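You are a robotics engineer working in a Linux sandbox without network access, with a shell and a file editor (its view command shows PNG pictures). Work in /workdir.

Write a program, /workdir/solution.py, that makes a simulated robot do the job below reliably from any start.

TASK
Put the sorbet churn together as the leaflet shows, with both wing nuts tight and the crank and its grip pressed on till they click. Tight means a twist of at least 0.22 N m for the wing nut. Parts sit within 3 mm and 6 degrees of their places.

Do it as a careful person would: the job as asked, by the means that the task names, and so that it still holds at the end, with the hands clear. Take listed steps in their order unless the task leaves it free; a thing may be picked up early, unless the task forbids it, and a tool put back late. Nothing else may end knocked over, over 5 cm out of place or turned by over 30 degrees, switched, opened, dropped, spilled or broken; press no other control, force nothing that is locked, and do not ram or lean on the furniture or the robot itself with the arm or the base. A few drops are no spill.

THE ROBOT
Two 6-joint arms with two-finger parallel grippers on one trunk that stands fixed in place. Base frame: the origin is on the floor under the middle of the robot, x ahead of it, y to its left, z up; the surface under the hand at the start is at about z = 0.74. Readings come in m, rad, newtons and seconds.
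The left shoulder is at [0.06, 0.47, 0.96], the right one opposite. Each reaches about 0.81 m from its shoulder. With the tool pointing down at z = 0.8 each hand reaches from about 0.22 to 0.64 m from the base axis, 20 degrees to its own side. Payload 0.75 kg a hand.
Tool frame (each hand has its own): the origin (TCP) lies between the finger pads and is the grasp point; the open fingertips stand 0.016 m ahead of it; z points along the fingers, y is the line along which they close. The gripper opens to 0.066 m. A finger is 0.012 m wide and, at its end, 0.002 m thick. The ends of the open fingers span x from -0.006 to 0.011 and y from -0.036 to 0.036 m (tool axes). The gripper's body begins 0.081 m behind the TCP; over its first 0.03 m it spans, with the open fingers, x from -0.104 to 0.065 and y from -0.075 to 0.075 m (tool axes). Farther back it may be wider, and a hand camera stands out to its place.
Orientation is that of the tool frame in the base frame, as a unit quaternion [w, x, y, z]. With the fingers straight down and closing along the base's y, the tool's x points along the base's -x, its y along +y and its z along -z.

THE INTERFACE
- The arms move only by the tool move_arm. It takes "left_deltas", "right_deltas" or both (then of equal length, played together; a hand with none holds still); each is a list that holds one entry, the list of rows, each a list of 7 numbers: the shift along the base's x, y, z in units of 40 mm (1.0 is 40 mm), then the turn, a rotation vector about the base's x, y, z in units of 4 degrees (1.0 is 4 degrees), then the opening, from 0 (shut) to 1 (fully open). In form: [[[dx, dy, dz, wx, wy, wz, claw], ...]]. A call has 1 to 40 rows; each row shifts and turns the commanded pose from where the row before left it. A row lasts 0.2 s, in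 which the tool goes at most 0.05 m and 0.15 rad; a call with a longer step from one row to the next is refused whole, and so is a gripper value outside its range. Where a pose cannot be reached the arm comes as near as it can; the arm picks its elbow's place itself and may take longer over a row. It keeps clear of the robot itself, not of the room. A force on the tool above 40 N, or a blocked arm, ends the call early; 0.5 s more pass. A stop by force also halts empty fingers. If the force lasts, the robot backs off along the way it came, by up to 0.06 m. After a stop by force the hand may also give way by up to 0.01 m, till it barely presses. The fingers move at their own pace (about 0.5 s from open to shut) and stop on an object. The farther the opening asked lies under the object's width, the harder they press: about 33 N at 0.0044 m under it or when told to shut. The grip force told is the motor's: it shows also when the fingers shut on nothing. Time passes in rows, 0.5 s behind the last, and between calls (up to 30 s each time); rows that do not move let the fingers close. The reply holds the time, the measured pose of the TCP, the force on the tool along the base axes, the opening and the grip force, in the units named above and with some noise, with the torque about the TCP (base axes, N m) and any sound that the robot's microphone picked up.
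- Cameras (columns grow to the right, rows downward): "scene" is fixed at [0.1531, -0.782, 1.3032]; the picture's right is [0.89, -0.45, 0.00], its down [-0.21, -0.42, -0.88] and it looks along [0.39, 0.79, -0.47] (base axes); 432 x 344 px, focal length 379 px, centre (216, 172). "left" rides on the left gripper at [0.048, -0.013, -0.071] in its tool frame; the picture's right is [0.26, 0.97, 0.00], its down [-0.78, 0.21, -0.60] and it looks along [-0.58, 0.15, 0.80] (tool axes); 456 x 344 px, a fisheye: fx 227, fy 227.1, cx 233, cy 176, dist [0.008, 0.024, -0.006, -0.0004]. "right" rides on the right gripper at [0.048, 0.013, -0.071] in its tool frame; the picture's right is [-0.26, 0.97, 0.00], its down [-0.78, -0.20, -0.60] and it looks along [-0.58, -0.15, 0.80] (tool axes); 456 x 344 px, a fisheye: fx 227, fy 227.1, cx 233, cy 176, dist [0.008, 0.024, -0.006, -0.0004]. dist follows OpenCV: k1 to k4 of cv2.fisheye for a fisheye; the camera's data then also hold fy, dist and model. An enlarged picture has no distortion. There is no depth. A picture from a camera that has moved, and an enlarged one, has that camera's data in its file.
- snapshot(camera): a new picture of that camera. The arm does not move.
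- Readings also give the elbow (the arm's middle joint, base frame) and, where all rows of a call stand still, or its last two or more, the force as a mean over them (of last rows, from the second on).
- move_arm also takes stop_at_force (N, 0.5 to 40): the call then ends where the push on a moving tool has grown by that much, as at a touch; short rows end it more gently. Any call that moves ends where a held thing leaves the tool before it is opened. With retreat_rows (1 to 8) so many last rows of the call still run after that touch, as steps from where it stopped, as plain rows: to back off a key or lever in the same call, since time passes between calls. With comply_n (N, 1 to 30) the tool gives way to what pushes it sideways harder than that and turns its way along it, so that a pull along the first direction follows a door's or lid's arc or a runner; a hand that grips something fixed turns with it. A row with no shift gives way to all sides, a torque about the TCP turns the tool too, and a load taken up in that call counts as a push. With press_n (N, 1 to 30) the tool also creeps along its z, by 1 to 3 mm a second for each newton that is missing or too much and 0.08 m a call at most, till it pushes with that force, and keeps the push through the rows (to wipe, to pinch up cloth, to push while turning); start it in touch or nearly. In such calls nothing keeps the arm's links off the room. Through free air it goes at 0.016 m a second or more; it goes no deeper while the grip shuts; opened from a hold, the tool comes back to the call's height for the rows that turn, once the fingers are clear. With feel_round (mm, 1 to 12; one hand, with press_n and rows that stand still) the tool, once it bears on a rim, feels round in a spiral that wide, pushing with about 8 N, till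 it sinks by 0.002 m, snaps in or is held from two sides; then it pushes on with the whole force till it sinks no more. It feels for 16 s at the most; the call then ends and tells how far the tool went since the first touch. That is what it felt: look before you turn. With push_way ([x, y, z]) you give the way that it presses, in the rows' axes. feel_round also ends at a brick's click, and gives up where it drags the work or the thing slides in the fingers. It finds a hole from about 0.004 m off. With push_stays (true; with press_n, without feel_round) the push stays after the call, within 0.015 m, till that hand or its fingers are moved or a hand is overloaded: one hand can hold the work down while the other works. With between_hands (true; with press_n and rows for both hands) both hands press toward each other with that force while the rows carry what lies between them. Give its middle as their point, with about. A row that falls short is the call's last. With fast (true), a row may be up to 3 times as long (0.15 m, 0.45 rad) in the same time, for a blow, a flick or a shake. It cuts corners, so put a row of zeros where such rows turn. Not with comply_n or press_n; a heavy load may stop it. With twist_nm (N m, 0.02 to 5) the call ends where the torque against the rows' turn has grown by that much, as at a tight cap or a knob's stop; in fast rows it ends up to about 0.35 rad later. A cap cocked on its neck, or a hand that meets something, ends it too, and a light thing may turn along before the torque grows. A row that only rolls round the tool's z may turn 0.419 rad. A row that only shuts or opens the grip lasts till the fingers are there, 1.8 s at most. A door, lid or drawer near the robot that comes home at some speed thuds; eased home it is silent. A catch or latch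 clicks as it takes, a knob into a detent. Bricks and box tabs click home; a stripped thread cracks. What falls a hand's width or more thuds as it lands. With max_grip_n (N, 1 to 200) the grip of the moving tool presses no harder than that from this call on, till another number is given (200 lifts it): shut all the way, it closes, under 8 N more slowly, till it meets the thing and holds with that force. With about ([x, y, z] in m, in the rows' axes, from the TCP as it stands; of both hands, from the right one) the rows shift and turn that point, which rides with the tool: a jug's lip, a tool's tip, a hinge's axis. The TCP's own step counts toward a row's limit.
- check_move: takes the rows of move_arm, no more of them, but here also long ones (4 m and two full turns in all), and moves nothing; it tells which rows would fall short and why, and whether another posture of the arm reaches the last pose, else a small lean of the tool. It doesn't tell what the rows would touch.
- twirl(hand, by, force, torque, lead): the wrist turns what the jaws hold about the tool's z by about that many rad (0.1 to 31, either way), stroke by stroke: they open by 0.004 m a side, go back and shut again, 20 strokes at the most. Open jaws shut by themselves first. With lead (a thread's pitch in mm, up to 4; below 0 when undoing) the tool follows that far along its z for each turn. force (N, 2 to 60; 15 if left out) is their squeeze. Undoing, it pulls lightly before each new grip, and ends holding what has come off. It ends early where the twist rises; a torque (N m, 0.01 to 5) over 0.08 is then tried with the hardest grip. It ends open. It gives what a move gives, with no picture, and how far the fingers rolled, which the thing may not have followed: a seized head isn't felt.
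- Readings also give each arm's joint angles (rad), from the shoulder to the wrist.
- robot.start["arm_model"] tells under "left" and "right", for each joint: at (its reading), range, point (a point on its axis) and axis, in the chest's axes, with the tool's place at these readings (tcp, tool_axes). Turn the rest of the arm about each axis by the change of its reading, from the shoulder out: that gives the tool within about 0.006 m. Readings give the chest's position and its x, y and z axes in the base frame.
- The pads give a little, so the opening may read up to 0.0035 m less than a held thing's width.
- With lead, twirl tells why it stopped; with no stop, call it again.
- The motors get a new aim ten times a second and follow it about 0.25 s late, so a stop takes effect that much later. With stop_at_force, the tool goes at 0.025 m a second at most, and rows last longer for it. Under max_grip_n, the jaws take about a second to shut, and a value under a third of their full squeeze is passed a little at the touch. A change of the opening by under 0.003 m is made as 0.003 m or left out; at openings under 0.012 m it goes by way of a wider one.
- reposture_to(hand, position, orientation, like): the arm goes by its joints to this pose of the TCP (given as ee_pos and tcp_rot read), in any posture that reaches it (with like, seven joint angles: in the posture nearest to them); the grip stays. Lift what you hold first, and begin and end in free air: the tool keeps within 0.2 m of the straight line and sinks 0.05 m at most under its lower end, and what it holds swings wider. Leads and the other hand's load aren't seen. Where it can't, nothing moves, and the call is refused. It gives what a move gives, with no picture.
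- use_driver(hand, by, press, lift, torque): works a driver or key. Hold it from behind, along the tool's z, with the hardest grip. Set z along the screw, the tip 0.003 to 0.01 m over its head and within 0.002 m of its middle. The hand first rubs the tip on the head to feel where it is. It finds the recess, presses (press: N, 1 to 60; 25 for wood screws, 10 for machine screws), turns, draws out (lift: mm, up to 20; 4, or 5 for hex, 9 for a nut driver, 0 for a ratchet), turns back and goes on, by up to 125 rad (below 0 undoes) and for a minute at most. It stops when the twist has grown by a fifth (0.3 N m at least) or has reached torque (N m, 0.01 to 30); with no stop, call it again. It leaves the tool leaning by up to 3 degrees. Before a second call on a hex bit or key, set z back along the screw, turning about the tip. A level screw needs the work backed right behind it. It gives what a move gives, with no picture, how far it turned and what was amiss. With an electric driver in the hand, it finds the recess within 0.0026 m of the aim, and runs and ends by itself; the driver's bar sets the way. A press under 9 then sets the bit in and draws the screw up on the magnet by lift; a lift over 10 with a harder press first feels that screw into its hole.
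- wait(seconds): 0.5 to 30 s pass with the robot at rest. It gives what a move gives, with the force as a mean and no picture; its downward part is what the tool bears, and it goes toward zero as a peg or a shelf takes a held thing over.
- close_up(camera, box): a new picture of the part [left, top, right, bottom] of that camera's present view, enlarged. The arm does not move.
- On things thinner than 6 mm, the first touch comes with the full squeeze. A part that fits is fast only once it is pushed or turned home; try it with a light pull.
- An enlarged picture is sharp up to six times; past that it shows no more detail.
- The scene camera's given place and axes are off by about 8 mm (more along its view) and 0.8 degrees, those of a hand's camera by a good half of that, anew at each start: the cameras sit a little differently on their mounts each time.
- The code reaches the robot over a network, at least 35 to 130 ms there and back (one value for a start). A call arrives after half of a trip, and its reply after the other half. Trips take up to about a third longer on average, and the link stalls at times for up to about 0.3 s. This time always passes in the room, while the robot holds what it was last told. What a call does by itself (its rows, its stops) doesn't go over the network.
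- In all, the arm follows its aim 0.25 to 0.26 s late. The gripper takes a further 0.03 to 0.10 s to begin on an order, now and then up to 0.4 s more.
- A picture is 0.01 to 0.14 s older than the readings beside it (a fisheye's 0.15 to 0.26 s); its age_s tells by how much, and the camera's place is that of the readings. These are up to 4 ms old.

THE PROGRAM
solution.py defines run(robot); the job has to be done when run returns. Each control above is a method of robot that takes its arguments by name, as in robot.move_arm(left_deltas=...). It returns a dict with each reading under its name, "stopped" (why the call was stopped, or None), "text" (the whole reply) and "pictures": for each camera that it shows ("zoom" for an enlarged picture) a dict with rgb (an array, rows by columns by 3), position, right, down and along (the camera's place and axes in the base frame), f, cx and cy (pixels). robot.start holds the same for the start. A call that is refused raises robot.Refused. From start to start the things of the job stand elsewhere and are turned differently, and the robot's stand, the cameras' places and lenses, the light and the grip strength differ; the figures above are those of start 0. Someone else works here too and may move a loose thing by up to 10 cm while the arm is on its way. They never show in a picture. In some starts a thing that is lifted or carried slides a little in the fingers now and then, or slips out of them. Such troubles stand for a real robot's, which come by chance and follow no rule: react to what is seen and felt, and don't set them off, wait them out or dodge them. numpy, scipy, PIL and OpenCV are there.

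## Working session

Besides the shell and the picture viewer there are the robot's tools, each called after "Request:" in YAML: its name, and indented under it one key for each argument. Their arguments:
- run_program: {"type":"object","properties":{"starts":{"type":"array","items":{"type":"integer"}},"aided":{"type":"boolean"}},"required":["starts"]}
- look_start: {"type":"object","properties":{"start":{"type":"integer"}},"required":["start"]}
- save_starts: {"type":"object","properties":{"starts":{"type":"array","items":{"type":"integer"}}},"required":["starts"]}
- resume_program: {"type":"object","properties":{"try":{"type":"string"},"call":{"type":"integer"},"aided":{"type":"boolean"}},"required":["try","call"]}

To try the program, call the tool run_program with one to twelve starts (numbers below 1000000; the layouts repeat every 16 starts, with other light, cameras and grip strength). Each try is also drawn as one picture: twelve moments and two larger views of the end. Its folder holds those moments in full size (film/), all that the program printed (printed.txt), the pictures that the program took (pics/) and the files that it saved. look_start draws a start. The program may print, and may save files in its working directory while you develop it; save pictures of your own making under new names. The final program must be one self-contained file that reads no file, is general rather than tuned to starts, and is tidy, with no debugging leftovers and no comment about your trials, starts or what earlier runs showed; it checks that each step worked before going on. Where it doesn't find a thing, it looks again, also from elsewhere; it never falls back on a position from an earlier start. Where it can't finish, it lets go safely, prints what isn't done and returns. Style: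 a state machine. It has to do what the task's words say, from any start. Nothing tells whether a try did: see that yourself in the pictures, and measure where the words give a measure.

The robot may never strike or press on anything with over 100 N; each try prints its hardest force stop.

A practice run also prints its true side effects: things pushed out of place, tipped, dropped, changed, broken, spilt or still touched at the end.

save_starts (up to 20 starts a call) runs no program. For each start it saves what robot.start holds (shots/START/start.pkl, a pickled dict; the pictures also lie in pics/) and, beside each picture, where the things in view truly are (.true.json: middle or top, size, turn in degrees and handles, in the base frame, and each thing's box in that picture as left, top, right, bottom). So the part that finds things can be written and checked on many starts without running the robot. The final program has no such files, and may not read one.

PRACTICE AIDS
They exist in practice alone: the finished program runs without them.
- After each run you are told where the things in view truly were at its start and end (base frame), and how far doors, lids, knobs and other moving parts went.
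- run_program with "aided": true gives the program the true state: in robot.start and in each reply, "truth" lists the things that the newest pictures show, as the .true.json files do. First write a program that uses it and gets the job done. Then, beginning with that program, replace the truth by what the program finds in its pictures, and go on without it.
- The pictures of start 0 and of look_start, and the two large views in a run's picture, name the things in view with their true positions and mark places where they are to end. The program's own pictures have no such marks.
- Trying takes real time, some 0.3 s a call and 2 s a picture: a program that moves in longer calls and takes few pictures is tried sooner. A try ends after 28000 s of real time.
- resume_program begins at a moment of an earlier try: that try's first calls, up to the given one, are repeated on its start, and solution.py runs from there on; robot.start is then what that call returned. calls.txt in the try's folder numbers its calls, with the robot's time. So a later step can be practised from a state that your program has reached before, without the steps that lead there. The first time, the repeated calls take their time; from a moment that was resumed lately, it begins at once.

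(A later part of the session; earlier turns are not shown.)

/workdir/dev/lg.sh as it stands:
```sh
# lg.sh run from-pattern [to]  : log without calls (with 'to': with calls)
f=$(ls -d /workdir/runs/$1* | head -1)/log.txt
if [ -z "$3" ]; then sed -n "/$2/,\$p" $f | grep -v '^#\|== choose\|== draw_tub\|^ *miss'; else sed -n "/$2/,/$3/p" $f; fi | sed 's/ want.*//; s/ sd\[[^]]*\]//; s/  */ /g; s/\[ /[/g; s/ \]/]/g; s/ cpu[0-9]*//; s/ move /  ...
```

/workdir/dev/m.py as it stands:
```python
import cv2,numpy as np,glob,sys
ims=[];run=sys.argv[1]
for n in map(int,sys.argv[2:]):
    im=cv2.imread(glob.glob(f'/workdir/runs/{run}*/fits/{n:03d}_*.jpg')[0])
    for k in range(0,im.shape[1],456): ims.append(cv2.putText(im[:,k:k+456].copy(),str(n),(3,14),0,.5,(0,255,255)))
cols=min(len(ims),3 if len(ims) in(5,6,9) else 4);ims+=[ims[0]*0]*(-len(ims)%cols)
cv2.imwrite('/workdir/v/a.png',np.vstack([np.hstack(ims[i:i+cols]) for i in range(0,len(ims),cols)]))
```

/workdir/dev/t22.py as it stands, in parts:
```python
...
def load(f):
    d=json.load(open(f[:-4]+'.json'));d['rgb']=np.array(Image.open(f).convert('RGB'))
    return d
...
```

```bash
cd /workdir && W=200 sh dev/lg.sh 040_start10 "== pick dasher" "== recover" | head -90
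```

```text
== pick dasher left cost2.0 lean1/90 [607.3 247.5]->[385.1 -89.2] #602
#603 t761 r n25 d[-183 -654.7 157.2] p[205.5 -676.9 1147.6] F[4.7 -6.4 4.7] T0.0 q0.07 gap65.9 ['stops so far: 1 the hardest at 40 N']
#604 t764 l n13 d[79.8 72.4 -316.2] p[435.2 237.5 814.6] F[3.4 -2.0 4.9] T0.07 q0.62 gap28.9 ['stops so far: 1 the hardest at 40 N']
#605 t765 wait r {'seconds': 0.5} n1 d[0 0 0] p[204.6 -676.5 1147.3] F[3.3 -5.2 4.7] T-0.02 q0.08 gap65.9 ['stops so far: 1 the hardest at 40 N']
 fit219 #606 dasher q0.48 n326 d[0.5 0.9 -0.9 -0.7 -0.5 -0.2] at[607.8 248.4 745.5] y93.1
#607 t766 l n2 d[11.5 -2.2 -19.2] p[440.7 238.3 790.6] F[-9.7 5.0 3.2] T-0.04 q0.59 gap28.9 ['stops so far: 1 the hardest at 40 N'] miss[1.2 -1.6 1.5 -0.1 0 -0.4]
#608 t767 l n1 d[0.4 -2.6 -15.5] p[442 236.1 775.7] F[-9.3 6.0 3.8] T0.02 q0.58 gap28.9 ['stops so far: 1 the hardest at 40 N'] miss[-0.1 0.7 -0.6 0 -0.2 0.3]
#609 t768 l n1 d[-4.2 4.4 -14.4] p[441.9 236.3 764.8] F[2.6 -1.7 3.7] T0.04 q0.58 gap28.9 ['stops so far: 1 the hardest at 40 N'] miss[0 0.5 -0.6 0.4 0.3 0.2]
#610 t769 l n1 d[3.3 -1.4 -5.5] p[440.4 239.1 756.5] F[-12.8 8.4 8.7] T0.01 q0.59 gap28.5 ['stops so far: 1 the hardest at 40 N'] miss[1.5 -2.3 0.7 -0.5 -0.1 -0.4]
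#611 t769 l n1 d[1 -3.1 0.7] p[441.1 237.9 756.7] F[-10.4 7.3 4.7] T-0.07 q0.58 gap28.5 ['stops so far: 1 the hardest at 40 N'] miss[0.8 -1.1 0.5 -0.3 -0.1 0.4]
#612 t770 l n1 d[1.6 -0.5 1.4] p[443.9 234.8 757] F[-7.8 5.2 4.1] T-0.08 q0.59 gap28.9 ['stops so far: 1 the hardest at 40 N'] miss[-2 2 0.2 0.2 0 -0.4]
#613 t771 l n1 d[-0.8 2.2 8.9] p[442.7 235.4 757.5] F[12.2 -7.6 -7.0] T0.09 q0.58 gap28.9 ['stops so far: 1 the hardest at 40 N'] miss[-0.8 1.4 -0.3 0.4 0.1 -0.1]
#614 t772 l n1 d[-2.2 2.1 -0.5] p[441.4 238.3 757.7] F[11.0 -6.8 -7.8] T0.03 q0.58 gap28.9 ['stops so far: 1 the hardest at 40 N'] miss[0.5 -1.5 -0.5 -0.2 0.2 0.3]
#615 t773 l n1 d[0 0 0] p[440.9 238.7 757.8] F[11.4 -6.8 -1.7] T0.07 q0.59 gap13.3 ['stops so far: 1 the hardest at 40 N']
#616 t776 l n14 d[0.4 -2 190.1] p[442.9 235.9 940.2] F[0.6 -0.6 -8.0] T-0.01 q0.58 gap12.9 ['stops so far: 1 the hardest at 40 N'] miss[-1.9 2.2 4.9 -0.2 -0.7 -0.3]
#617 t778 l {'max_grip_n': 18} n5 d[0 0 0] p[443.1 235.8 941.2] F[0.8 -0.6 -8.7] T-0.04 q0.58 gap12.9 ['stops so far: 1 the hardest at 40 N']
#618 t779 l {'max_grip_n': 12} n5 d[0 0 0] p[442.9 235.4 942.4] F[0.3 -1.1 -8.2] T-0.03 q0.58 gap13.3 ['stops so far: 1 the hardest at 40 N']
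#619 t781 l {'max_grip_n': 8} n5 d[0 0 0] p[444.4 234.9 943.6] F[5.1 -2.3 -5.5] T0.02 q0.58 gap13.3 ['stops so far: 1 the hardest at 40 N']
#620 t782 l {'max_grip_n': 6} n5 d[0 0 0] p[444.5 234.8 944] F[1.6 -0.8 -6.3] T0.02 q0.58 gap13.3 ['stops so far: 1 the hardest at 40 N']
#621 t784 l {'max_grip_n': 4} n5 d[0 0 0] p[443.7 235.4 944.3] F[1.4 -0.3 -4.7] T-0.01 q0.57 gap13.7 ['stops so far: 1 the hardest at 40 N']
#622 t786 l {'max_grip_n': 200} n5 d[0 0 0] p[444.2 235.6 945] F[3.3 -1.7 -4.0] T0.02 q0.57 gap12.9 ['stops so far: 1 the hardest at 40 N']
#623 t787 wait r {'seconds': 0.5} n1 d[0 0 0] p[204.3 -675.6 1148.2] F[1.2 -1.6 0.8] T-0.01 q0.08 gap65.9 ['stops so far: 1 the hardest at 40 N']
 fit220 #624 dasher q0.19 n257 d[13.7 -0.6 -3.1 -0.3 -4.4 3] at[455.7 238.6 762.6] y95.4
 fit221 #624 dasher q0.38 n465 d[12 0.6 -2.3 -1.2 -4 11.6] at[468.6 240.5 764] y104.0
 fit222 #624 dasher q0.10 n304 d[10.1 -3.3 0.1 -1.3 -2.7 -1.4] at[437.4 235.2 766.5] y90.9
 fit223 #624 dasher q0.27 n461 d[0.5 2.1 -1.1 -0.3 0 5.6] at[471.6 242.7 767.1] y98.0
 fit224 #624 dasher q0.07 n331 d[8.6 -6.7 -0.7 -1.9 -2.5 3.2] at[421.4 231 767.6] y95.5
 fit225 #624 dasher q0.25 n435 d[-6.3 2.8 -4.6 -0.2 2.8 4.2] at[479.1 244.2 766.7] y96.6
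 fit226 #624 dasher q0.07 n373 d[-6 -8.1 2.4 -2.4 2.1 2.3] at[392.6 229 773.9] y94.7
 fit227 #624 dasher q0.18 n304 d[3.2 5 -0.3 1.9 -1.6 0.2] at[502.5 247 775.5] y92.7
 fit228 #624 dasher q0.08 n390 d[-2.2 -6.3 0.6 -3.1 0.4 -2.1] at[382.3 230.1 776.5] y90.3
 fit229 #624 dasher q0.17 n299 d[-10.4 4.4 -6.3 1.7 3.5 0.2] at[502.5 247 775.1] y92.5
 fit230 #624 dasher q0.07 n394 d[4.4 -9.2 -2.2 -1.6 -1.8 4.5] at[375.4 226.5 779.3] y96.8
 fit231 #624 dasher q0.23 n121 d[-8.8 -4.2 -5.7 -0.4 3.8 -0.8] at[517.1 239.1 782.3] y91.6
 fit232 #624 dasher q0.08 n364 d[4 -8.1 -2.9 -3.4 -2.3 -0.5] at[362 226.9 785.4] y91.8
 fit233 #624 dasher q0.29 n82 d[-15.4 7.2 -10.6 2.2 6.7 2.1] at[522.9 251 785.3] y94.3
 fit234 #624 dasher q0.06 n327 d[-0.6 -5.9 -0.3 -3 0 -0.9] at[345.1 228.5 795.9] y91.5
== insert #624
#625 t792 r n14 d[163.9 302.6 -47.8] p[366.2 -374.1 1101.2] F[0.4 -1.7 4.5] T0.29 q-0.13 gap65.9 ['stops so far: 1 the hardest at 40 N']
#626 t796 l n19 d[-61.9 -319.2 123.6] p[385.1 -85.1 1077.4] F[1.8 -1.6 4.2] T-0.08 q-0.45 gap12.9 ['stops so far: 1 the hardest at 40 N']
#627 t798 l {'max_grip_n': 18} n5 d[0 0 0] p[385.1 -85.2 1076] F[1.6 -0.8 4.1] T-0.11 q-0.45 gap12.9 ['stops so far: 1 the hardest at 40 N']
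#628 t799 l {'max_grip_n': 12} n5 d[0 0 0] p[384.8 -85.6 1075.4] F[-0.6 1.7 1.3] T0.06 q-0.46 gap13.3 ['stops so far: 1 the hardest at 40 N']
#629 t801 l {'max_grip_n': 8} n5 d[0 0 0] p[384.8 -85.6 1074.6] F[0.4 0.6 1.1] T0.07 q-0.46 gap13.3 ['stops so far: 1 the hardest at 40 N']
#630 t802 l {'max_grip_n': 6} n5 d[0 0 0] p[384.8 -85.5 1074.1] F[-0.5 0.9 0.5] T0.05 q-0.46 gap13.3 ['stops so far: 1 the hardest at 40 N']
#631 t804 l {'max_grip_n': 4} n5 d[0 0 0] p[384.7 -85.3 1073.4] F[-1.1 1.7 0.8] T-0.01 q-0.46 gap13.7 ['stops so far: 1 the hardest at 40 N']
#632 t806 l {'max_grip_n': 200} n5 d[0 0 0] p[384.4 -85.5 1073.2] F[-1.2 1.7 1.3] T-0.01 q-0.46 gap12.9 ['stops so far: 1 the hardest at 40 N']
#633 t807 wait r {'seconds': 0.5} n1 d[0 0 0] p[366.4 -373.4 1100] F[-1.1 -1.1 0.8] T0.17 q-0.13 gap65.9 ['stops so far: 1 the hardest at 40 N']
 fit235 #634 dasher q0.35 n222 d[-3.9 -10.1 -4.8 -3.6 1.2 0.6] at[379.8 -104.6 887] y32.7
 fit236 #634 dasher q0.25 n280 d[8.6 -13.5 -2.6 -4.5 -2.5 0.9] at[397.6 -122.1 889.7] y32.9
 fit237 #634 dasher q0.34 n224 d[1.7 -24.3 -5.5 -8.4 -0.7 0.4] at[380.1 -104.9 887] y32.4
 fit238 #634 dasher q0.26 n317 d[9.5 -8.2 -2.2 -2.3 -2.2 2] at[403.9 -130.6 892.1] y33.9
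 fit239 #634 dasher q0.34 n221 d[7.6 -36.9 -7.6 -12.6 -2.7 0.9] at[380.7 -103.7 886.8] y32.7
 fit240 #634 dasher q0.48 n353 d[5.3 -17.8 2.8 -5.8 -1.5 0.5] at[405 -153.9 900.3] y31.9
 fit241 #634 dasher q0.31 n170 d[-5 -19.2 -8.2 -6.7 1.8 -0.1] at[362.8 -72.3 889.5] y31.8
 fit242 #634 dasher q0.48 n358 d[0.1 -4.5 -1.6 -1.1 0.4 0.4] at[405 -153.9 900.3] y32.0
 fit243 #634 dasher q0.30 n175 d[4.7 -37 -15 -13.4 -2.4 2.1] at[367.5 -76.7 887.3] y33.8
 fit244 #634 dasher q0.49 n354 d[-4.8 8.4 -7.3 3.5 2.1 0.4] at[405.1 -153.9 900.3] y32.0
 fit245 #634 dasher q0.16 n174 d[0.4 26.1 12.3 9.5 1.2 -3.4] at[358.3 -0.7 920.4] y26.9
 fit246 #634 dasher q0.25 n438 d[2.8 1.6 -0.3 1.2 -4.6 -5.6] at[417.5 -173.2 914.2] y25.1
 fit247 #634 dasher q0.17 n178 d[1.6 17.2 9.4 6.5 0.6 -2.5] at[354.8 2.9 924.4] y27.6
 fit248 #634 dasher q0.21 n452 d[-0.3 3.9 -3.2 3.3 -3.3 -5.4] at[419 -182.6 919.4] y25.0
 fit249 #634 dasher q0.18 n184 d[4.7 7.1 3.2 2.8 -1.2 -1.8] at[353.5 4.6 926.3] y28.2
#635 t810 l n6 d[-9.6 5.8 34.3] p[378.6 -84 1091.5] F[7.9 -17.1 -1.3] T0.14 q0.57 gap12.9 ['stops so far: 1 the hardest at 40 N']
#636 t811 l {'max_grip_n': 18} n5 d[0 0 0] p[378.6 -83.2 1091.7] F[6.9 -16.9 -0.9] T0.18 q0.58 gap12.9 ['stops so far: 1 the hardest at 40 N']
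#637 t813 l {'max_grip_n': 12} n5 d[0 0 0] p[378.6 -82.7 1091.5] F[6.5 -12.0 -4.4] T-0.14 q0.58 gap13.3 ['stops so far: 1 the hardest at 40 N']
#638 t814 l {'max_grip_n': 8} n5 d[0 0 0] p[377.7 -83.1 1092] F[4.6 -11.5 -2.9] T0.02 q0.59 gap13.3 ['stops so far: 1 the hardest at 40 N']
#639 t816 l {'max_grip_n': 6} n5 d[0 0 0] p[377.6 -83 1092.4] F[4.7 -10.3 -2.2] T0.04 q0.59 gap13.3 ['stops so far: 1 the hardest at 40 N']
#640 t818 l {'max_grip_n': 4} n5 d[0 0 0] p[377.6 -82.7 1092.4] F[3.3 -7.2 -3.7] T-0.14 q0.59 gap13.7 ['stops so far: 1 the hardest at 40 N']
#641 t819 l {'max_grip_n': 200} n5 d[0 0 0] p[377.4 -82.9 1093.7] F[5.9 -9.7 -3.0] T-0.14 q0.59 gap12.9 ['stops so far: 1 the hardest at 40 N']
#642 t820 wait r {'seconds': 0.5} n1 d[0 0 0] p[366.4 -372.8 1099.6] F[-0.8 0.5 0.1] T0.04 q-0.13 gap65.9 ['stops so far: 1 the hardest at 40 N']
 fit250 #643 dasher q0.23 n413 d[-3.1 -3.4 -1.7 -1.6 0.7 0.4] at[384.2 -90.5 910.5] y48.3
 fit251 #643 dasher q0.23 n480 d[0 -5.3 -0.7 -1.9 0.3 3.5] at[396.2 -104.7 912] y51.2
 fit252 #643 dasher q0.24 n388 d[-1.1 -6.4 -2.9 -3.1 -0.3 0.1] at[377.2 -81.2 910.1] y48.0
 fit253 #643 dasher q0.19 n271 d[8.3 -1.5 0.4 -0.6 -2.3 0.5] at[413.4 -113.3 914.9] y48.1
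 fit254 #643 dasher q0.23 n372 d[-3.1 -6.2 -0.7 -1.8 0.4 4.7] at[366.4 -68.7 914.4] y52.5
 fit255 #643 dasher q0.29 n296 d[4.8 -9.3 2.3 -4.4 -0.1 6.2] at[418.6 -133.1 919.9] y53.3
 fit256 #643 dasher q0.21 n342 d[0.9 -11.5 -3 -4.6 -0.2 -1.5] at[361.6 -62.1 915.6] y46.2
 fit257 #643 dasher q0.42 n308 d[0.3 -0.9 -0.6 0.5 0.6 -0.2] at[422.5 -136.6 921.4] y46.8
 fit258 #643 dasher q0.22 n334 d[2.5 -15.3 -4.8 -5.7 -1.3 1] at[354.6 -54.2 918.5] y48.5
 fit259 #643 dasher q0.37 n321 d[-5.5 8.6 -4.9 3.5 1.7 -1.4] at[424.9 -138.7 922.8] y45.4
 fit260 #643 dasher q0.16 n295 d[17.5 -22.3 -13.9 -8.5 -5.2 -1.7] at[361.2 -50 915.5] y46.1
 fit261 #643 dasher q0.17 n373 d[1.6 -0.4 0 -0.1 -1.8 -1.7] at[439.9 -158.8 934.6] y44.3
 fit262 #643 dasher q0.19 n232 d[-0.2 -3.1 -4.1 -1.6 -0.2 0.9] at[335.6 -19.9 932.4] y47.5
 fit263 #643 dasher q0.19 n376 d[-0.8 5.7 -1.6 1.9 -0.5 -0.3] at[445 -163.3 941.1] y45.3
 fit264 #643 dasher q0.18 n238 d[0.2 -3.9 -2.4 -2.1 -0.7 1.1] at[328.3 -10.5 942.5] y47.4
#644 t824 l n11 d[13.3 0.2 -10.9] p[387.8 -79.7 1093.1] F[-14.5 17.5 -8.6] T0.15 q-0.68 gap12.9 ['stops so far: 1 the hardest at 40 N']
#645 t826 wait r {'seconds': 0.5} n1 d[0 0 0] p[366.4 -372.7 1099.5] F[-0.8 0.0 0.2] T0.09 q-0.13 gap65.9 ['stops so far: 1 the hardest at 40 N']
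 fit265 #646 whole q0.56 n373 d[-0.6 1.4 4.8 0.6 0.4 0.2] at[384.5 -88.5 744.1] y138.3
#647 t827 wait r {'seconds': 0.5} n1 d[0 0 0] p[366.4 -372.7 1099.5] F[-1.0 0.3 1.2] T0.03 q-0.13 gap65.9 ['stops so far: 1 the hardest at 40 N']
```

```bash
cd /workdir && for s in 0 1 2 4 6 7 13; do echo "--- $s"; W=200 sh dev/lg.sh 040_start$s "== pick dasher" "== let_go" | grep -E "^==|dasher" | head -14; done
```

```text
--- 0
== pick dasher left cost2.7 lean1/90 [686.4 397.8]->[417.9 -95.4] #629
 fit234 #632 dasher q0.51 n357 d[0.9 1.6 -0.4 -0.4 -0.3 0.3] at[687.3 399.4 745.5] y90.2
 fit235 #647 dasher q0.23 n255 d[11.8 -1.9 -1.3 -0.6 -4.3 4.6] at[535.6 395.4 768.3] y94.0
 fit236 #647 dasher q0.43 n484 d[5.5 0.3 -2.3 -1 -1.8 11.5] at[544 397.6 767.9] y101.0
 fit237 #647 dasher q0.13 n292 d[7.6 -2.2 -0.9 -0.7 -2.8 -3.1] at[516.8 395.1 769.6] y86.4
 fit238 #647 dasher q0.26 n467 d[1.6 2.1 -1.9 0.2 0 3.2] at[554.6 399.5 770] y92.7
 fit239 #647 dasher q0.10 n333 d[9.4 -5.5 -0.6 -1.9 -2.4 0.5] at[504 391.7 771.8] y90.0
 fit240 #647 dasher q0.21 n434 d[-7.2 3.5 -2.2 0.5 2.8 3.1] at[560.1 400.9 772.8] y92.6
 fit241 #647 dasher q0.07 n363 d[3.9 -5.7 0.7 -2.3 -1 -1] at[484.3 391.4 776.5] y88.5
 fit242 #647 dasher q0.15 n259 d[-0.6 0.5 -0.7 4.4 0.3 -10.6] at[580.7 398 778.6] y78.9
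 fit243 #647 dasher q0.04 n395 d[1.3 -3.4 0.5 -0.9 -0.4 1.8] at[467.7 393.7 780.8] y91.3
 fit244 #647 dasher q0.19 n196 d[-5 3.2 -3.3 0.7 2.4 1.6] at[590 400.7 781.5] y91.2
 fit245 #647 dasher q0.05 n391 d[-2.9 0.4 1.1 -0.9 0.7 -1.7] at[450.1 397.5 787.1] y87.9
 fit246 #647 dasher q0.37 n96 d[-10.2 8.6 -6.4 0.9 4.4 4.7] at[597.8 406.1 785] y94.2
--- 1
== pick dasher left cost2.6 lean1/90 [680.6 456.8]->[422.9 -89.2] #595
 fit206 #598 dasher q0.49 n291 d[2.6 -2.3 -1.8 -0.5 -0.5 -0.4] at[683.2 454.4 744.4] y106.4
 fit207 #612 dasher q0.16 n476 d[19.1 6.3 -1.5 2.3 -6.9 -2] at[546.1 409.9 766.1] y103.4
 fit208 #612 dasher q0.29 n454 d[12.4 1.7 -0.5 1.5 -4.3 -7.6] at[553.5 409.4 767.5] y97.8
 fit209 #612 dasher q0.07 n278 d[16.2 6.1 -0.7 1.2 -5.6 -5.6] at[529.1 405.7 767.6] y99.8
 fit210 #612 dasher q0.36 n436 d[1.4 -0.9 -2 1.6 -0.3 -10.7] at[556.5 410.9 767.8] y94.8
 fit211 #612 dasher q0.04 n304 d[7.7 2.1 -0.8 0.7 -2.4 0.1] at[506.7 397.7 769.7] y105.6
 fit212 #612 dasher q0.21 n430 d[-3.5 -3.9 -3 -0.7 1.5 -2.8] at[565.3 411.8 769.8] y102.7
 fit213 #612 dasher q0.03 n349 d[-3.6 -4.1 1 -1.4 1 0.5] at[481.6 387.5 774.8] y106.1
 fit214 #612 dasher q0.14 n378 d[-8 -6.4 -3 -1.2 2.9 -2.1] at[574.3 413.3 774.1] y103.4
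 fit215 #612 dasher q0.03 n360 d[6.2 -2.9 -2.5 -0.6 -2.5 1.3] at[478.1 384.9 775.8] y106.7
 fit216 #612 dasher q0.14 n207 d[-3.2 8.2 1.1 2.1 1.5 1.3] at[592.1 431.7 783.6] y106.8
 fit217 #612 dasher q0.03 n374 d[11.8 -4.1 -4.6 -0.5 -4.2 3.1] at[470.7 380 779.4] y108.5
 fit218 #612 dasher q0.15 n109 d[-3.5 6.7 -2.3 1.1 1.4 3.5] at[604.4 433.9 786.9] y109.1
--- 2
== pick dasher left cost1.7 lean1/90 [606.3 417.6]->[380.8 -77.1] #569
 fit211 #572 dasher q0.50 n337 d[2.1 -0.3 -0.7 -0.5 -0.9 -0.2] at[608.4 417.3 745.4] y101.6
 fit212 #587 dasher q0.23 n270 d[8.9 -0.1 -0.7 0 -2.9 0.7] at[456 381.3 766.5] y102.2
 fit213 #587 dasher q0.27 n248 d[3.9 0.2 -1.8 -0.4 -1 3.9] at[465.3 384.6 766] y105.3
 fit214 #587 dasher q0.16 n287 d[11.9 1.2 -1.6 0.5 -4.2 1.3] at[444.7 379.6 766.4] y102.7
 fit215 #587 dasher q0.29 n462 d[-0.8 1.3 -1.3 -0.5 0.7 4.5] at[474.9 388.8 768.3] y106.0
 fit216 #587 dasher q0.12 n313 d[11 1 -2.7 0.6 -4.2 1] at[429.6 376.4 767.2] y102.5
 fit217 #587 dasher q0.23 n438 d[-6.3 1.2 -1.2 -0.2 2 2.7] at[483.3 391.7 771.5] y104.2
 fit218 #587 dasher q0.08 n339 d[9.1 0.6 -1.4 -0.5 -3.4 -3.1] at[413.7 373 771.7] y98.3
 fit219 #587 dasher q0.17 n351 d[-2.5 4.2 -1.3 -1.1 0.1 7.8] at[500.8 397.7 775.7] y109.3
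 fit220 #587 dasher q0.06 n384 d[5.2 -9.3 1.9 -2.8 -0.9 2.5] at[396.2 360.3 779.5] y103.9
 fit221 #587 dasher q0.13 n292 d[-4.9 -10.6 -3.7 0.9 2.9 -9.6] at[511.7 385.7 778.8] y91.9
 fit222 #587 dasher q0.06 n383 d[-2.7 -6.4 3.3 -2.6 1.3 0.3] at[375 360.4 786.6] y101.9
 fit223 #587 dasher q0.20 n165 d[-9.3 4.5 -4.6 2 4.4 -1] at[520.1 403.5 784.6] y100.4
--- 4
== pick dasher left cost1.8 lean1/90 [584.5 360.4]->[370.7 -84.4] #613
 fit269 #616 dasher q0.49 n352 d[1.6 1.5 -0.4 -0.4 -0.6 -0.2] at[586.1 362 745.9] y100.9
 fit270 #630 dasher q0.22 n264 d[5.9 -2 -2.1 -0.5 -2.8 -0.8] at[429.3 324.5 766] y99.7
 fit271 #630 dasher q0.31 n484 d[0.2 1.2 -4.9 -0.3 -0.1 7.5] at[437.9 330.6 763.6] y108.0
 fit272 #630 dasher q0.16 n290 d[7.2 -3 -0.9 -0.9 -2.3 2] at[416.2 320.7 768.1] y102.5
 fit273 #630 dasher q0.25 n469 d[-4.2 1.4 -3.7 0.2 1.6 0.9] at[447.8 333.5 766.5] y101.4
 fit274 #630 dasher q0.12 n335 d[2.3 -2.5 0.4 -2.1 -0.7 -6.6] at[397.1 318.5 771.5] y93.9
 fit275 #630 dasher q0.19 n423 d[-5.9 1.1 -1.9 0.8 2.2 -2.2] at[460.2 336 771.3] y98.3
 fit276 #630 dasher q0.09 n350 d[6 -3 -0.1 -1.6 -1.8 -1.1] at[386.8 315.2 774.3] y99.5
 fit277 #630 dasher q0.12 n276 d[9.6 -12.3 2.1 -2.3 -2.8 -4.8] at[489.5 325.4 779.5] y95.7
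 fit278 #630 dasher q0.07 n372 d[5.5 -3.4 -0.6 -2.5 -1.9 -3] at[372.7 312.1 778.4] y97.6
 fit279 #630 dasher q0.24 n113 d[8.3 -11.3 2.3 -2.8 -2.3 -0.9] at[501.5 329 785.1] y99.6
 fit280 #630 dasher q0.07 n377 d[-2.5 -6.6 1.3 -1.1 1 3.2] at[351.5 306.3 786.1] y103.9
 fit281 #630 dasher q0.38 n93 d[-7.6 7.2 -5 1.1 3.3 2.8] at[498.6 349.9 784.4] y103.4
--- 6
== pick dasher left cost1.9 lean1/90 [617.4 363.2]->[376.8 -90.5] #551
 fit204 #554 dasher q0.50 n208 d[1.9 -1.4 -3 -0.6 -0.1 -0.2] at[619.3 361.8 743.3] y82.1
 fit205 #568 dasher q0.42 n259 d[4.9 -0.3 -3.4 -0.2 -1.2 11.8] at[460.1 384.2 762.3] y93.6
 fit206 #568 dasher q0.24 n259 d[-3.6 2.6 -0.9 0.9 1.4 2.4] at[466.2 385.3 765.3] y84.2
 fit207 #568 dasher q0.23 n273 d[11.9 -2.5 -3.1 -0.6 -4.2 1.6] at[452.7 384 763.3] y83.4
 fit208 #568 dasher q0.20 n234 d[-9.3 4.6 -1.7 1.5 3.3 2] at[475 385.3 766.3] y83.8
 fit209 #568 dasher q0.14 n299 d[13.1 -3.8 -2.9 -1.3 -5.2 -1.7] at[439.4 384.6 765.5] y80.1
 fit210 #568 dasher q0.13 n420 d[-5.4 7.4 -0.9 3 1.9 -0.8] at[493 386.2 770.1] y80.9
 fit211 #568 dasher q0.09 n318 d[11.4 -5.6 -3.5 -2 -4.4 -0.5] at[423.6 384.7 768.2] y81.2
 fit212 #568 dasher q0.07 n292 d[6 -0.7 1.4 2.5 -2 -6.2] at[518.3 376.3 776.8] y75.6
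 fit213 #568 dasher q0.07 n362 d[2.5 -9.9 -0.7 -4 -0.7 -1.4] at[400.9 382.3 775.5] y80.4
 fit214 #568 dasher q0.16 n165 d[8 0.4 2.4 -0.7 -1.8 3.7] at[533.8 375.6 783.2] y85.5
 fit215 #568 dasher q0.06 n364 d[14.5 -12.1 -6.6 -4.4 -5 0] at[399.5 381.9 775.3] y81.7
 fit216 #568 dasher q0.14 n183 d[-9.4 9.3 -7.5 2 5.2 4.1] at[529.3 382.8 780.1] y85.9
--- 7
== pick dasher left cost1.9 lean1/90 [580 279.2]->[373.6 -85.7] #463
 fit190 #466 dasher q0.52 n204 d[1.3 0.4 -1 -0.5 -0.4 -0.3] at[581.3 279.7 744.6] y98.4
 fit191 #480 dasher q0.25 n241 d[9 0.3 -1.7 0.3 -2.7 -3.2] at[425.4 254.6 762.3] y94.6
 fit192 #480 dasher q0.40 n234 d[-3.1 -0.6 -3 0.5 1.7 -11] at[427.8 255.8 761.4] y86.8
 fit193 #480 dasher q0.16 n269 d[15.7 4 -2.9 1.2 -5.2 -2.9] at[417.7 256.1 761.9] y94.9
 fit194 #480 dasher q0.17 n223 d[-3.3 -6 1.2 -1.7 1.4 -0.8] at[442 252.6 767.4] y97.0
 fit195 #480 dasher q0.09 n272 d[15.2 4.2 -4.9 1.1 -5.5 -2.1] at[402.8 254.2 762] y95.8
 fit196 #480 dasher q0.16 n388 d[-4.7 -2.4 -2.7 -1 1.2 1.9] at[454.8 258.2 766.5] y99.7
 fit197 #480 dasher q0.04 n315 d[8.9 -3.4 -2 -1.6 -3 -1.3] at[382.4 244.5 768.3] y96.4
 fit198 #480 dasher q0.19 n307 d[-4.3 -1.4 -2 2.1 0.9 -6.5] at[469.1 261.3 771.3] y91.3
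 fit199 #480 dasher q0.04 n354 d[-0.3 -4.9 1.8 -2.2 0.3 -0.6] at[359.5 241 776.7] y97.2
 fit200 #480 dasher q0.11 n185 d[-3.9 7.4 -1.5 1.9 0.4 2.5] at[483 272.1 777.2] y100.3
 fit201 #480 dasher q0.03 n352 d[1 -4.7 2.3 -2 0.1 0.6] at[347.4 239.2 783.1] y98.4
 fit202 #480 dasher q0.20 n82 d[-2.9 14.7 -1.2 4.6 0.4 4] at[497 281.3 784.1] y101.9
--- 13
== pick dasher left cost1.4 lean1/90 [626.9 441.1]->[372.5 -67.2] #577
 fit212 #580 dasher q0.46 n246 d[1.5 -2.5 -0.8 -0.9 0 0.1] at[628.4 438.7 746.3] y67.5
 fit213 #594 dasher q0.12 n285 d[8.4 -0.9 0.6 -0.2 -2.2 -1.8] at[485.9 504.5 770.5] y65.3
 fit214 #594 dasher q0.36 n468 d[10.8 -4.6 -2.1 -0.3 -4 -10.3] at[501.9 495.3 768.3] y56.8
 fit215 #594 dasher q0.11 n297 d[15 -2.2 -0.6 -0.9 -4.7 -5] at[479 508.9 770.1] y62.1
 fit216 #594 dasher q0.36 n472 d[-2.7 1.1 -3.7 2.1 0.5 -10.4] at[501.8 495.4 768.4] y56.6
 fit217 #594 dasher q0.06 n339 d[1 -1.1 0.7 -0.8 0.1 -1.4] at[451.6 515.5 773.5] y65.7
 fit218 #594 dasher q0.20 n447 d[-5.5 -0.4 -3.2 0.6 2 -2.1] at[512.3 488.4 771.8] y64.9
 fit219 #594 dasher q0.06 n344 d[10.4 -6.1 -2.2 -2.1 -3.4 1] at[447.8 515.9 774] y68.0
 fit220 #594 dasher q0.15 n354 d[-6.8 -3.3 -2.4 1.3 1.2 -7.4] at[523.9 480 776.9] y59.7
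 fit221 #594 dasher q0.05 n397 d[-3.1 -1.4 0.2 -0.9 0.8 0.2] at[421.4 525.9 781] y67.2
 fit222 #594 dasher q0.18 n135 d[2.7 -0.1 0.9 -1.1 -0.6 3.8] at[545.9 477.9 785.6] y70.9
 fit223 #594 dasher q0.05 n402 d[4.5 -2.5 -3.6 -1.4 -2.1 0] at[416.6 530 783] y67.1
 fit224 #594 dasher q0.22 n97 d[-8.2 3.2 -5.6 1.1 3.4 1.8] at[547.1 476.2 785.7] y68.8
```

```bash
cd /workdir && W=170 sh dev/lg.sh 040_start10 "^#644 " "== recover" | sed "s/ \['stops so far[^]]*\]//" | head -60
```

```text
#644 t824 l n11 d[13.3 0.2 -10.9] p[387.8 -79.7 1093.1] F[-14.5 17.5 -8.6] T0.15 q-0.68 gap12.9
#645 t826 wait r {'seconds': 0.5} n1 d[0 0 0] p[366.4 -372.7 1099.5] F[-0.8 0.0 0.2] T0.09 q-0.13 gap65.9
 fit265 #646 whole q0.56 n373 d[-0.6 1.4 4.8 0.6 0.4 0.2] at[384.5 -88.5 744.1] y138.3
#647 t827 wait r {'seconds': 0.5} n1 d[0 0 0] p[366.4 -372.7 1099.5] F[-1.0 0.3 1.2] T0.03 q-0.13 gap65.9
 fit266 #648 whole q0.63 n122 d[-0.1 -1 0.2 -0.2 0 0] at[385 -90.9 739.5] y138.1
 fit267 #648 dasher q0.43 n760 d[-0.2 1.6 0.8 -0.1 -0.4 0.4] at[383.5 -86.3 907.5] y18.9
#649 t828 l n1 d[-3.4 -3.4 -10.8] p[387.5 -81.8 1089.6] F[1.4 -1.9 3.8] T-0.1 q-0.71 gap12.9 miss[-0.4 -0.2 -3.1 0 0.1 0]
#650 t829 l n1 d[-1 0.7 1.9] p[387.1 -82.3 1085.4] F[3.5 -4.5 2.7] T-0.04 q-0.72 gap12.9 miss[0 0.3 1 -0.1 -0.2 -0]
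 fit268 #651 whole q0.56 n387 d[-0.7 1.3 5 0.7 0.4 0.3] at[384.4 -88.6 744.4] y138.4
#652 t830 wait r {'seconds': 0.5} n1 d[0 0 0] p[366.5 -372.7 1099.5] F[-1.3 -0.3 0.2] T0.07 q-0.13 gap65.9
 fit269 #653 whole q0.61 n131 d[-0.8 -0.9 0.7 -0.3 0.2 0] at[384.2 -90.8 740] y138.2
 fit270 #653 dasher q0.43 n530 d[-0.1 0.6 -0.7 0.1 0.2 -0.4] at[384.5 -88.6 899.2] y17.7
#654 t832 l n1 d[-1.5 2.3 9.8] p[386 -82.7 1080.6] F[15.8 -20.0 5.0] T-0.1 q-0.73 gap12.9 miss[0.6 0.5 1.4 0 0.1 0.3]
#655 t832 l n1 d[3.2 2 5.3] p[385.7 -81.4 1081.6] F[-0.2 -1.1 -8.5] T0.09 q-0.72 gap12.9 miss[0.9 -0.8 0.4 -0.3 0 0]
#656 t833 l n1 d[2.4 -2.6 -5] p[387.5 -82.4 1086.8] F[1.1 0.9 -1.9] T-0.09 q-0.73 gap12.9 miss[-0.9 0.2 -4.7 0.6 0.2 0.1]
#657 t834 l n1 d[-4.2 -1 -14.2] p[386.6 -82.1 1079.9] F[8.4 -9.5 4.2] T-0.05 q-0.72 gap12.9 miss[0 -0.1 2.1 0 -0.1 -0.2]
#658 t835 l n1 d[1.8 -0.2 0.8] p[385.2 -82.3 1079.3] F[0.0 1.1 -2.9] T0.12 q-0.72 gap12.9 miss[1.4 0.1 2.7 -0.2 0 -0.1]
#659 t836 l n2 d[4.3 2.9 -20.8] p[390.6 -79.3 1058.3] F[8.6 -10.1 3.8] T-0.1 q-0.78 gap12.9 miss[-3.7 -2.6 0.6 0 -0.4 -0.2]
#660 t837 l n2 d[-6.9 -4 -15.2] p[385.3 -84.2 1055.4] F[7.9 -8.6 8.8] T0.09 q-0.81 gap13.3 miss[1.7 2.5 -13.5 1.3 1.2 0.4]
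#661 t838 l n1 d[6.8 1.5 -21.7] p[383.5 -86.6 1048.9] F[0.7 -2.1 13.3] T-0.09 q-0.81 gap14.8 miss[3.5 4.7 1.8 0.2 0.7 1.4]
#662 t855 l {'press_n': 10 'push_way': [0 0 -1] 'feel_round': 4} n5 d[0 0 0] p[384.3 -86.1 1045.7] F[4.5 -8.3 12.1] T-0.04 q-0.84 gap14.8 ['the left tool went since the f
#663 t856 l n2 d[0 0 6] p[383 -84.1 1045.5] F[-8.0 7.1 2.6] T-0.05 q-0.83 gap14.8
 TROUBLE insert the dasher does not go in
== recover #663
```

```bash
cd /workdir && python3 dev/m.py 040_start10 221 242 257 $(grep -E "fit[0-9]+ #(64[6-9]|65[0-9]) dasher" runs/040_start10/log.txt | head -2 | sed 's/ *fit\([0-9]*\).*/\1/')
```

```text
(no output)
```

View /workdir/v/a.png

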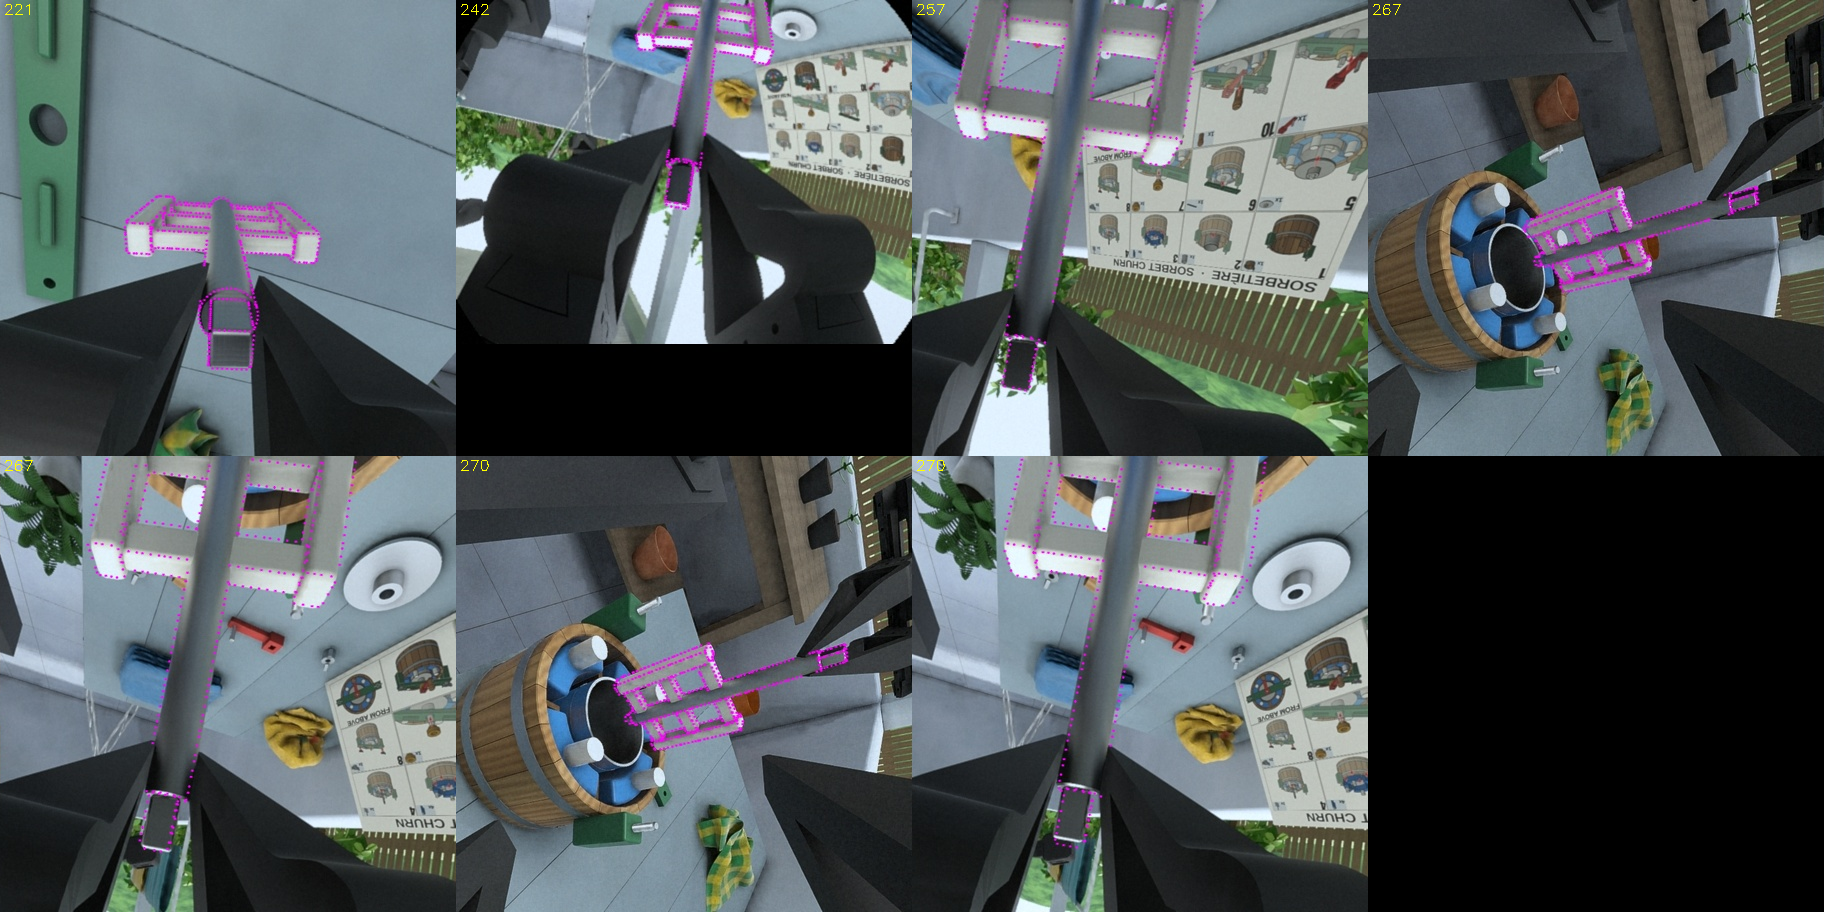

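```bash
cd /workdir && sed -i "s/| sed 's\/ want/| sed \"s\/'stops so far[^']*'\/\/; s\/ \\\\[\\\\]\/\/\" | sed 's\/ want/" dev/lg.sh && cat dev/lg.sh && W=165 sh dev/lg.sh 040_start0 "== screw" "== recover" | head -64
```

```text
# lg.sh run from-pattern [to]  : log without calls (with 'to': with calls)
f=$(ls -d /workdir/runs/$1* | head -1)/log.txt
if [ -z "$3" ]; then sed -n "/$2/,\$p" $f | grep -v '^#\|== choose\|== draw_tub\|^ *miss'; else sed -n "/$2/,/$3/p" $f; fi | sed "s/'stops so far[^']*'//; s/ \[\]//" | sed 's/ want.*//; s/ sd\[[^]]*\]//; s/  */ /g; s/\[ /[/g; s/ \]/]/g; s/ cpu[0-9]*//; s/ move / /; s/-0\. /0 /g; s/\. / /g; s/\.\]/]/g; s/, / /g' | awk '/^ miss/{printf "%s",$0;next}{printf "\n%s",$0}END{print ""}' | cut -c1-${W:-190}

== screw #836
#837 t964 r {'press_n': 3 'push_way': [0 0 -1]} n5 d[0 0 0] p[335.8 -15.6 945.6] F[3.1 6.8 10.5] T-0.08 q-1.40 gap18.9
#838 t968 r {'twist_nm': 0.15 'press_n': 3 'push_way': [0 0 -1]} n11 d[0 0 0] p[336.9 -17.1 944.3] F[0.3 0.3 4.7] T0.0 q1.73 gap18.9
#839 t968 r n1 d[0 0 0] p[337.6 -16.1 944.1] F[2.1 4.5 3.5] T-0.01 q1.74 gap51.9
#840 t970 wait r {'seconds': 0.5} n1 d[0 0 0] p[337.6 -16.2 943.9] F[2.6 3.8 3.9] T0.0 q1.74 gap51.9
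 fit350 #841 nut q0.48 n232 d[1 -4.4 -0.5 0 0.5 0.3] at[339.4 -20.5 929.1] y-42.6
#842 t972 r n8 d[0 0 0] p[336.7 -16.1 943.1] F[2.9 4.9 2.7] T-0.02 q-1.46 gap51.9
#843 t973 r n2 d[3.4 -1 19.2] p[341.1 -17.7 948.8] F[6.5 10.8 -2.6] T-0.02 q-1.47 gap51.9 miss[-1.4 -0.8 -1.8 -0.1 0.4 -0.3]
#844 t974 r n1 d[-1.8 -1.3 -3.4] p[340.7 -18.1 949.2] F[5.5 8.3 -2.4] T0.01 q-1.47 gap51.9 miss[-1 -0.4 -2.2 -0.2 0.3 -0.3]
#845 t975 r n1 d[0 0 0] p[340.5 -18.9 949.6] F[8.2 13.0 -0.5] T-0.01 q-1.47 gap17.7
#846 t980 r {'twist_nm': 0.12} n15 d[0 0 0] p[332.5 -11.5 949.4] F[6.1 12.9 -0.5] T0.04 q2.87 gap13.2
#847 t981 r n1 d[0 0 0] p[339 -17.5 949.7] F[3.2 5.7 -2.8] T0.01 q2.88 gap52.2
#848 t982 wait r {'seconds': 0.5} n1 d[0 0 0] p[339 -17.5 949.9] F[3.5 6.0 -3.3] T0.02 q2.88 gap52.2
 fit351 #849 nut q0.11 n244 d[-3.1 0 2.8 0 -0.1 -2.5] at[336.3 -20.5 931.9] y66.6
 fit352 #849 nut q0.09 n248 d[-2.7 2.6 2.5 -0.1 0 14.6] at[336.7 -17.9 931.6] y98.6
 fit353 #849 nut q0.11 n248 d[-1.6 -2.6 2.7 -0.1 -0.1 5.9] at[337.9 -23.1 931.8] y104.8
 fit354 #849 nut q0.07 n241 d[-2 -2.2 1 0.1 0 6.7] at[337.5 -22.7 930.1] y120.6
 fit355 #849 nut q0.07 n241 d[-1.6 -2.6 1.9 0 -0.1 -6.8] at[337.8 -23.1 930.9] y122.2
 fit356 #849 nut q0.12 n244 d[-3.1 0 1.9 0.1 -0.1 16.5] at[336.3 -20.6 931] y65.7
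 fit357 #849 nut q0.05 n247 d[-3 -0.8 3.8 0 0 1.1] at[336.5 -21.4 932.9] y30.4
 fit358 #849 nut q0.05 n233 d[-0.1 -1.7 2.3 0.1 0 -23.6] at[339.3 -22.3 931.4] y135.5
 TROUBLE screw the nut is not where it was
== recover #849
```

```bash
cd /workdir && python3 -c "
import pickle
s=pickle.load(open('shots/0/start.pkl','rb'))
for j in s['arm_model']['right']['joints'] if isinstance(s['arm_model']['right'],dict) and 'joints' in s['arm_model']['right'] else [s['arm_model']['right']]: print(j)
"; cat build.py
```

```text
{'at': [0.88279, 0.15272, 0.0, 1.3816, 0.00035, 1.61967, 0.88104], 'range': [[-3.05433, 3.05433], [-1.81514, 1.22173], [0.0, 0.0], [0.03491, 3.10669], [-3.05433, 3.05433], [-1.8326, 2.19911], [-3.05433, 3.05433]], 'point': [[0.06, -0.47, -0.0481], [0.06, -0.47, 0.0], [0.06, -0.47, 0.0], [0.1263, -0.3893, 0.2875], [0.2533, -0.2349, 0.2948], [0.3167, -0.1577, 0.2984], [0.3159, -0.1587, 0.1937]], 'axis': [[0.0, 0.0, 1.0], [-0.7725, 0.635, 0.0], [0.0, 0.0, 0.0], [-0.7725, 0.635, 0.0], [0.6346, 0.772, 0.0366], [-0.7725, 0.635, 0.0003], [-0.008, -0.0093, -0.9999]], 'slides': [False, False, False, False, False, False, False], 'tcp': [0.3152, -0.1596, 0.0987], 'tool_axes': [[-1.0, -0.0008, 0.0072], [-0.0009, 1.0, -0.0093], [-0.0072, -0.0093, -0.9999]]}
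import glob,sys
s=''.join(open(f).read() for f in sorted(glob.glob('/workdir/src/*.py')))
open('/workdir/dev/prog.py','w').write(s)
if len(sys.argv)>1:
    open('/workdir/solution.py','w').write(s+('' if sys.argv[1]=='final' else '\n\n'+open('/workdir/dev/'+sys.argv[1]+'.py').read()))
print(s.count('\n'),'lines')
```

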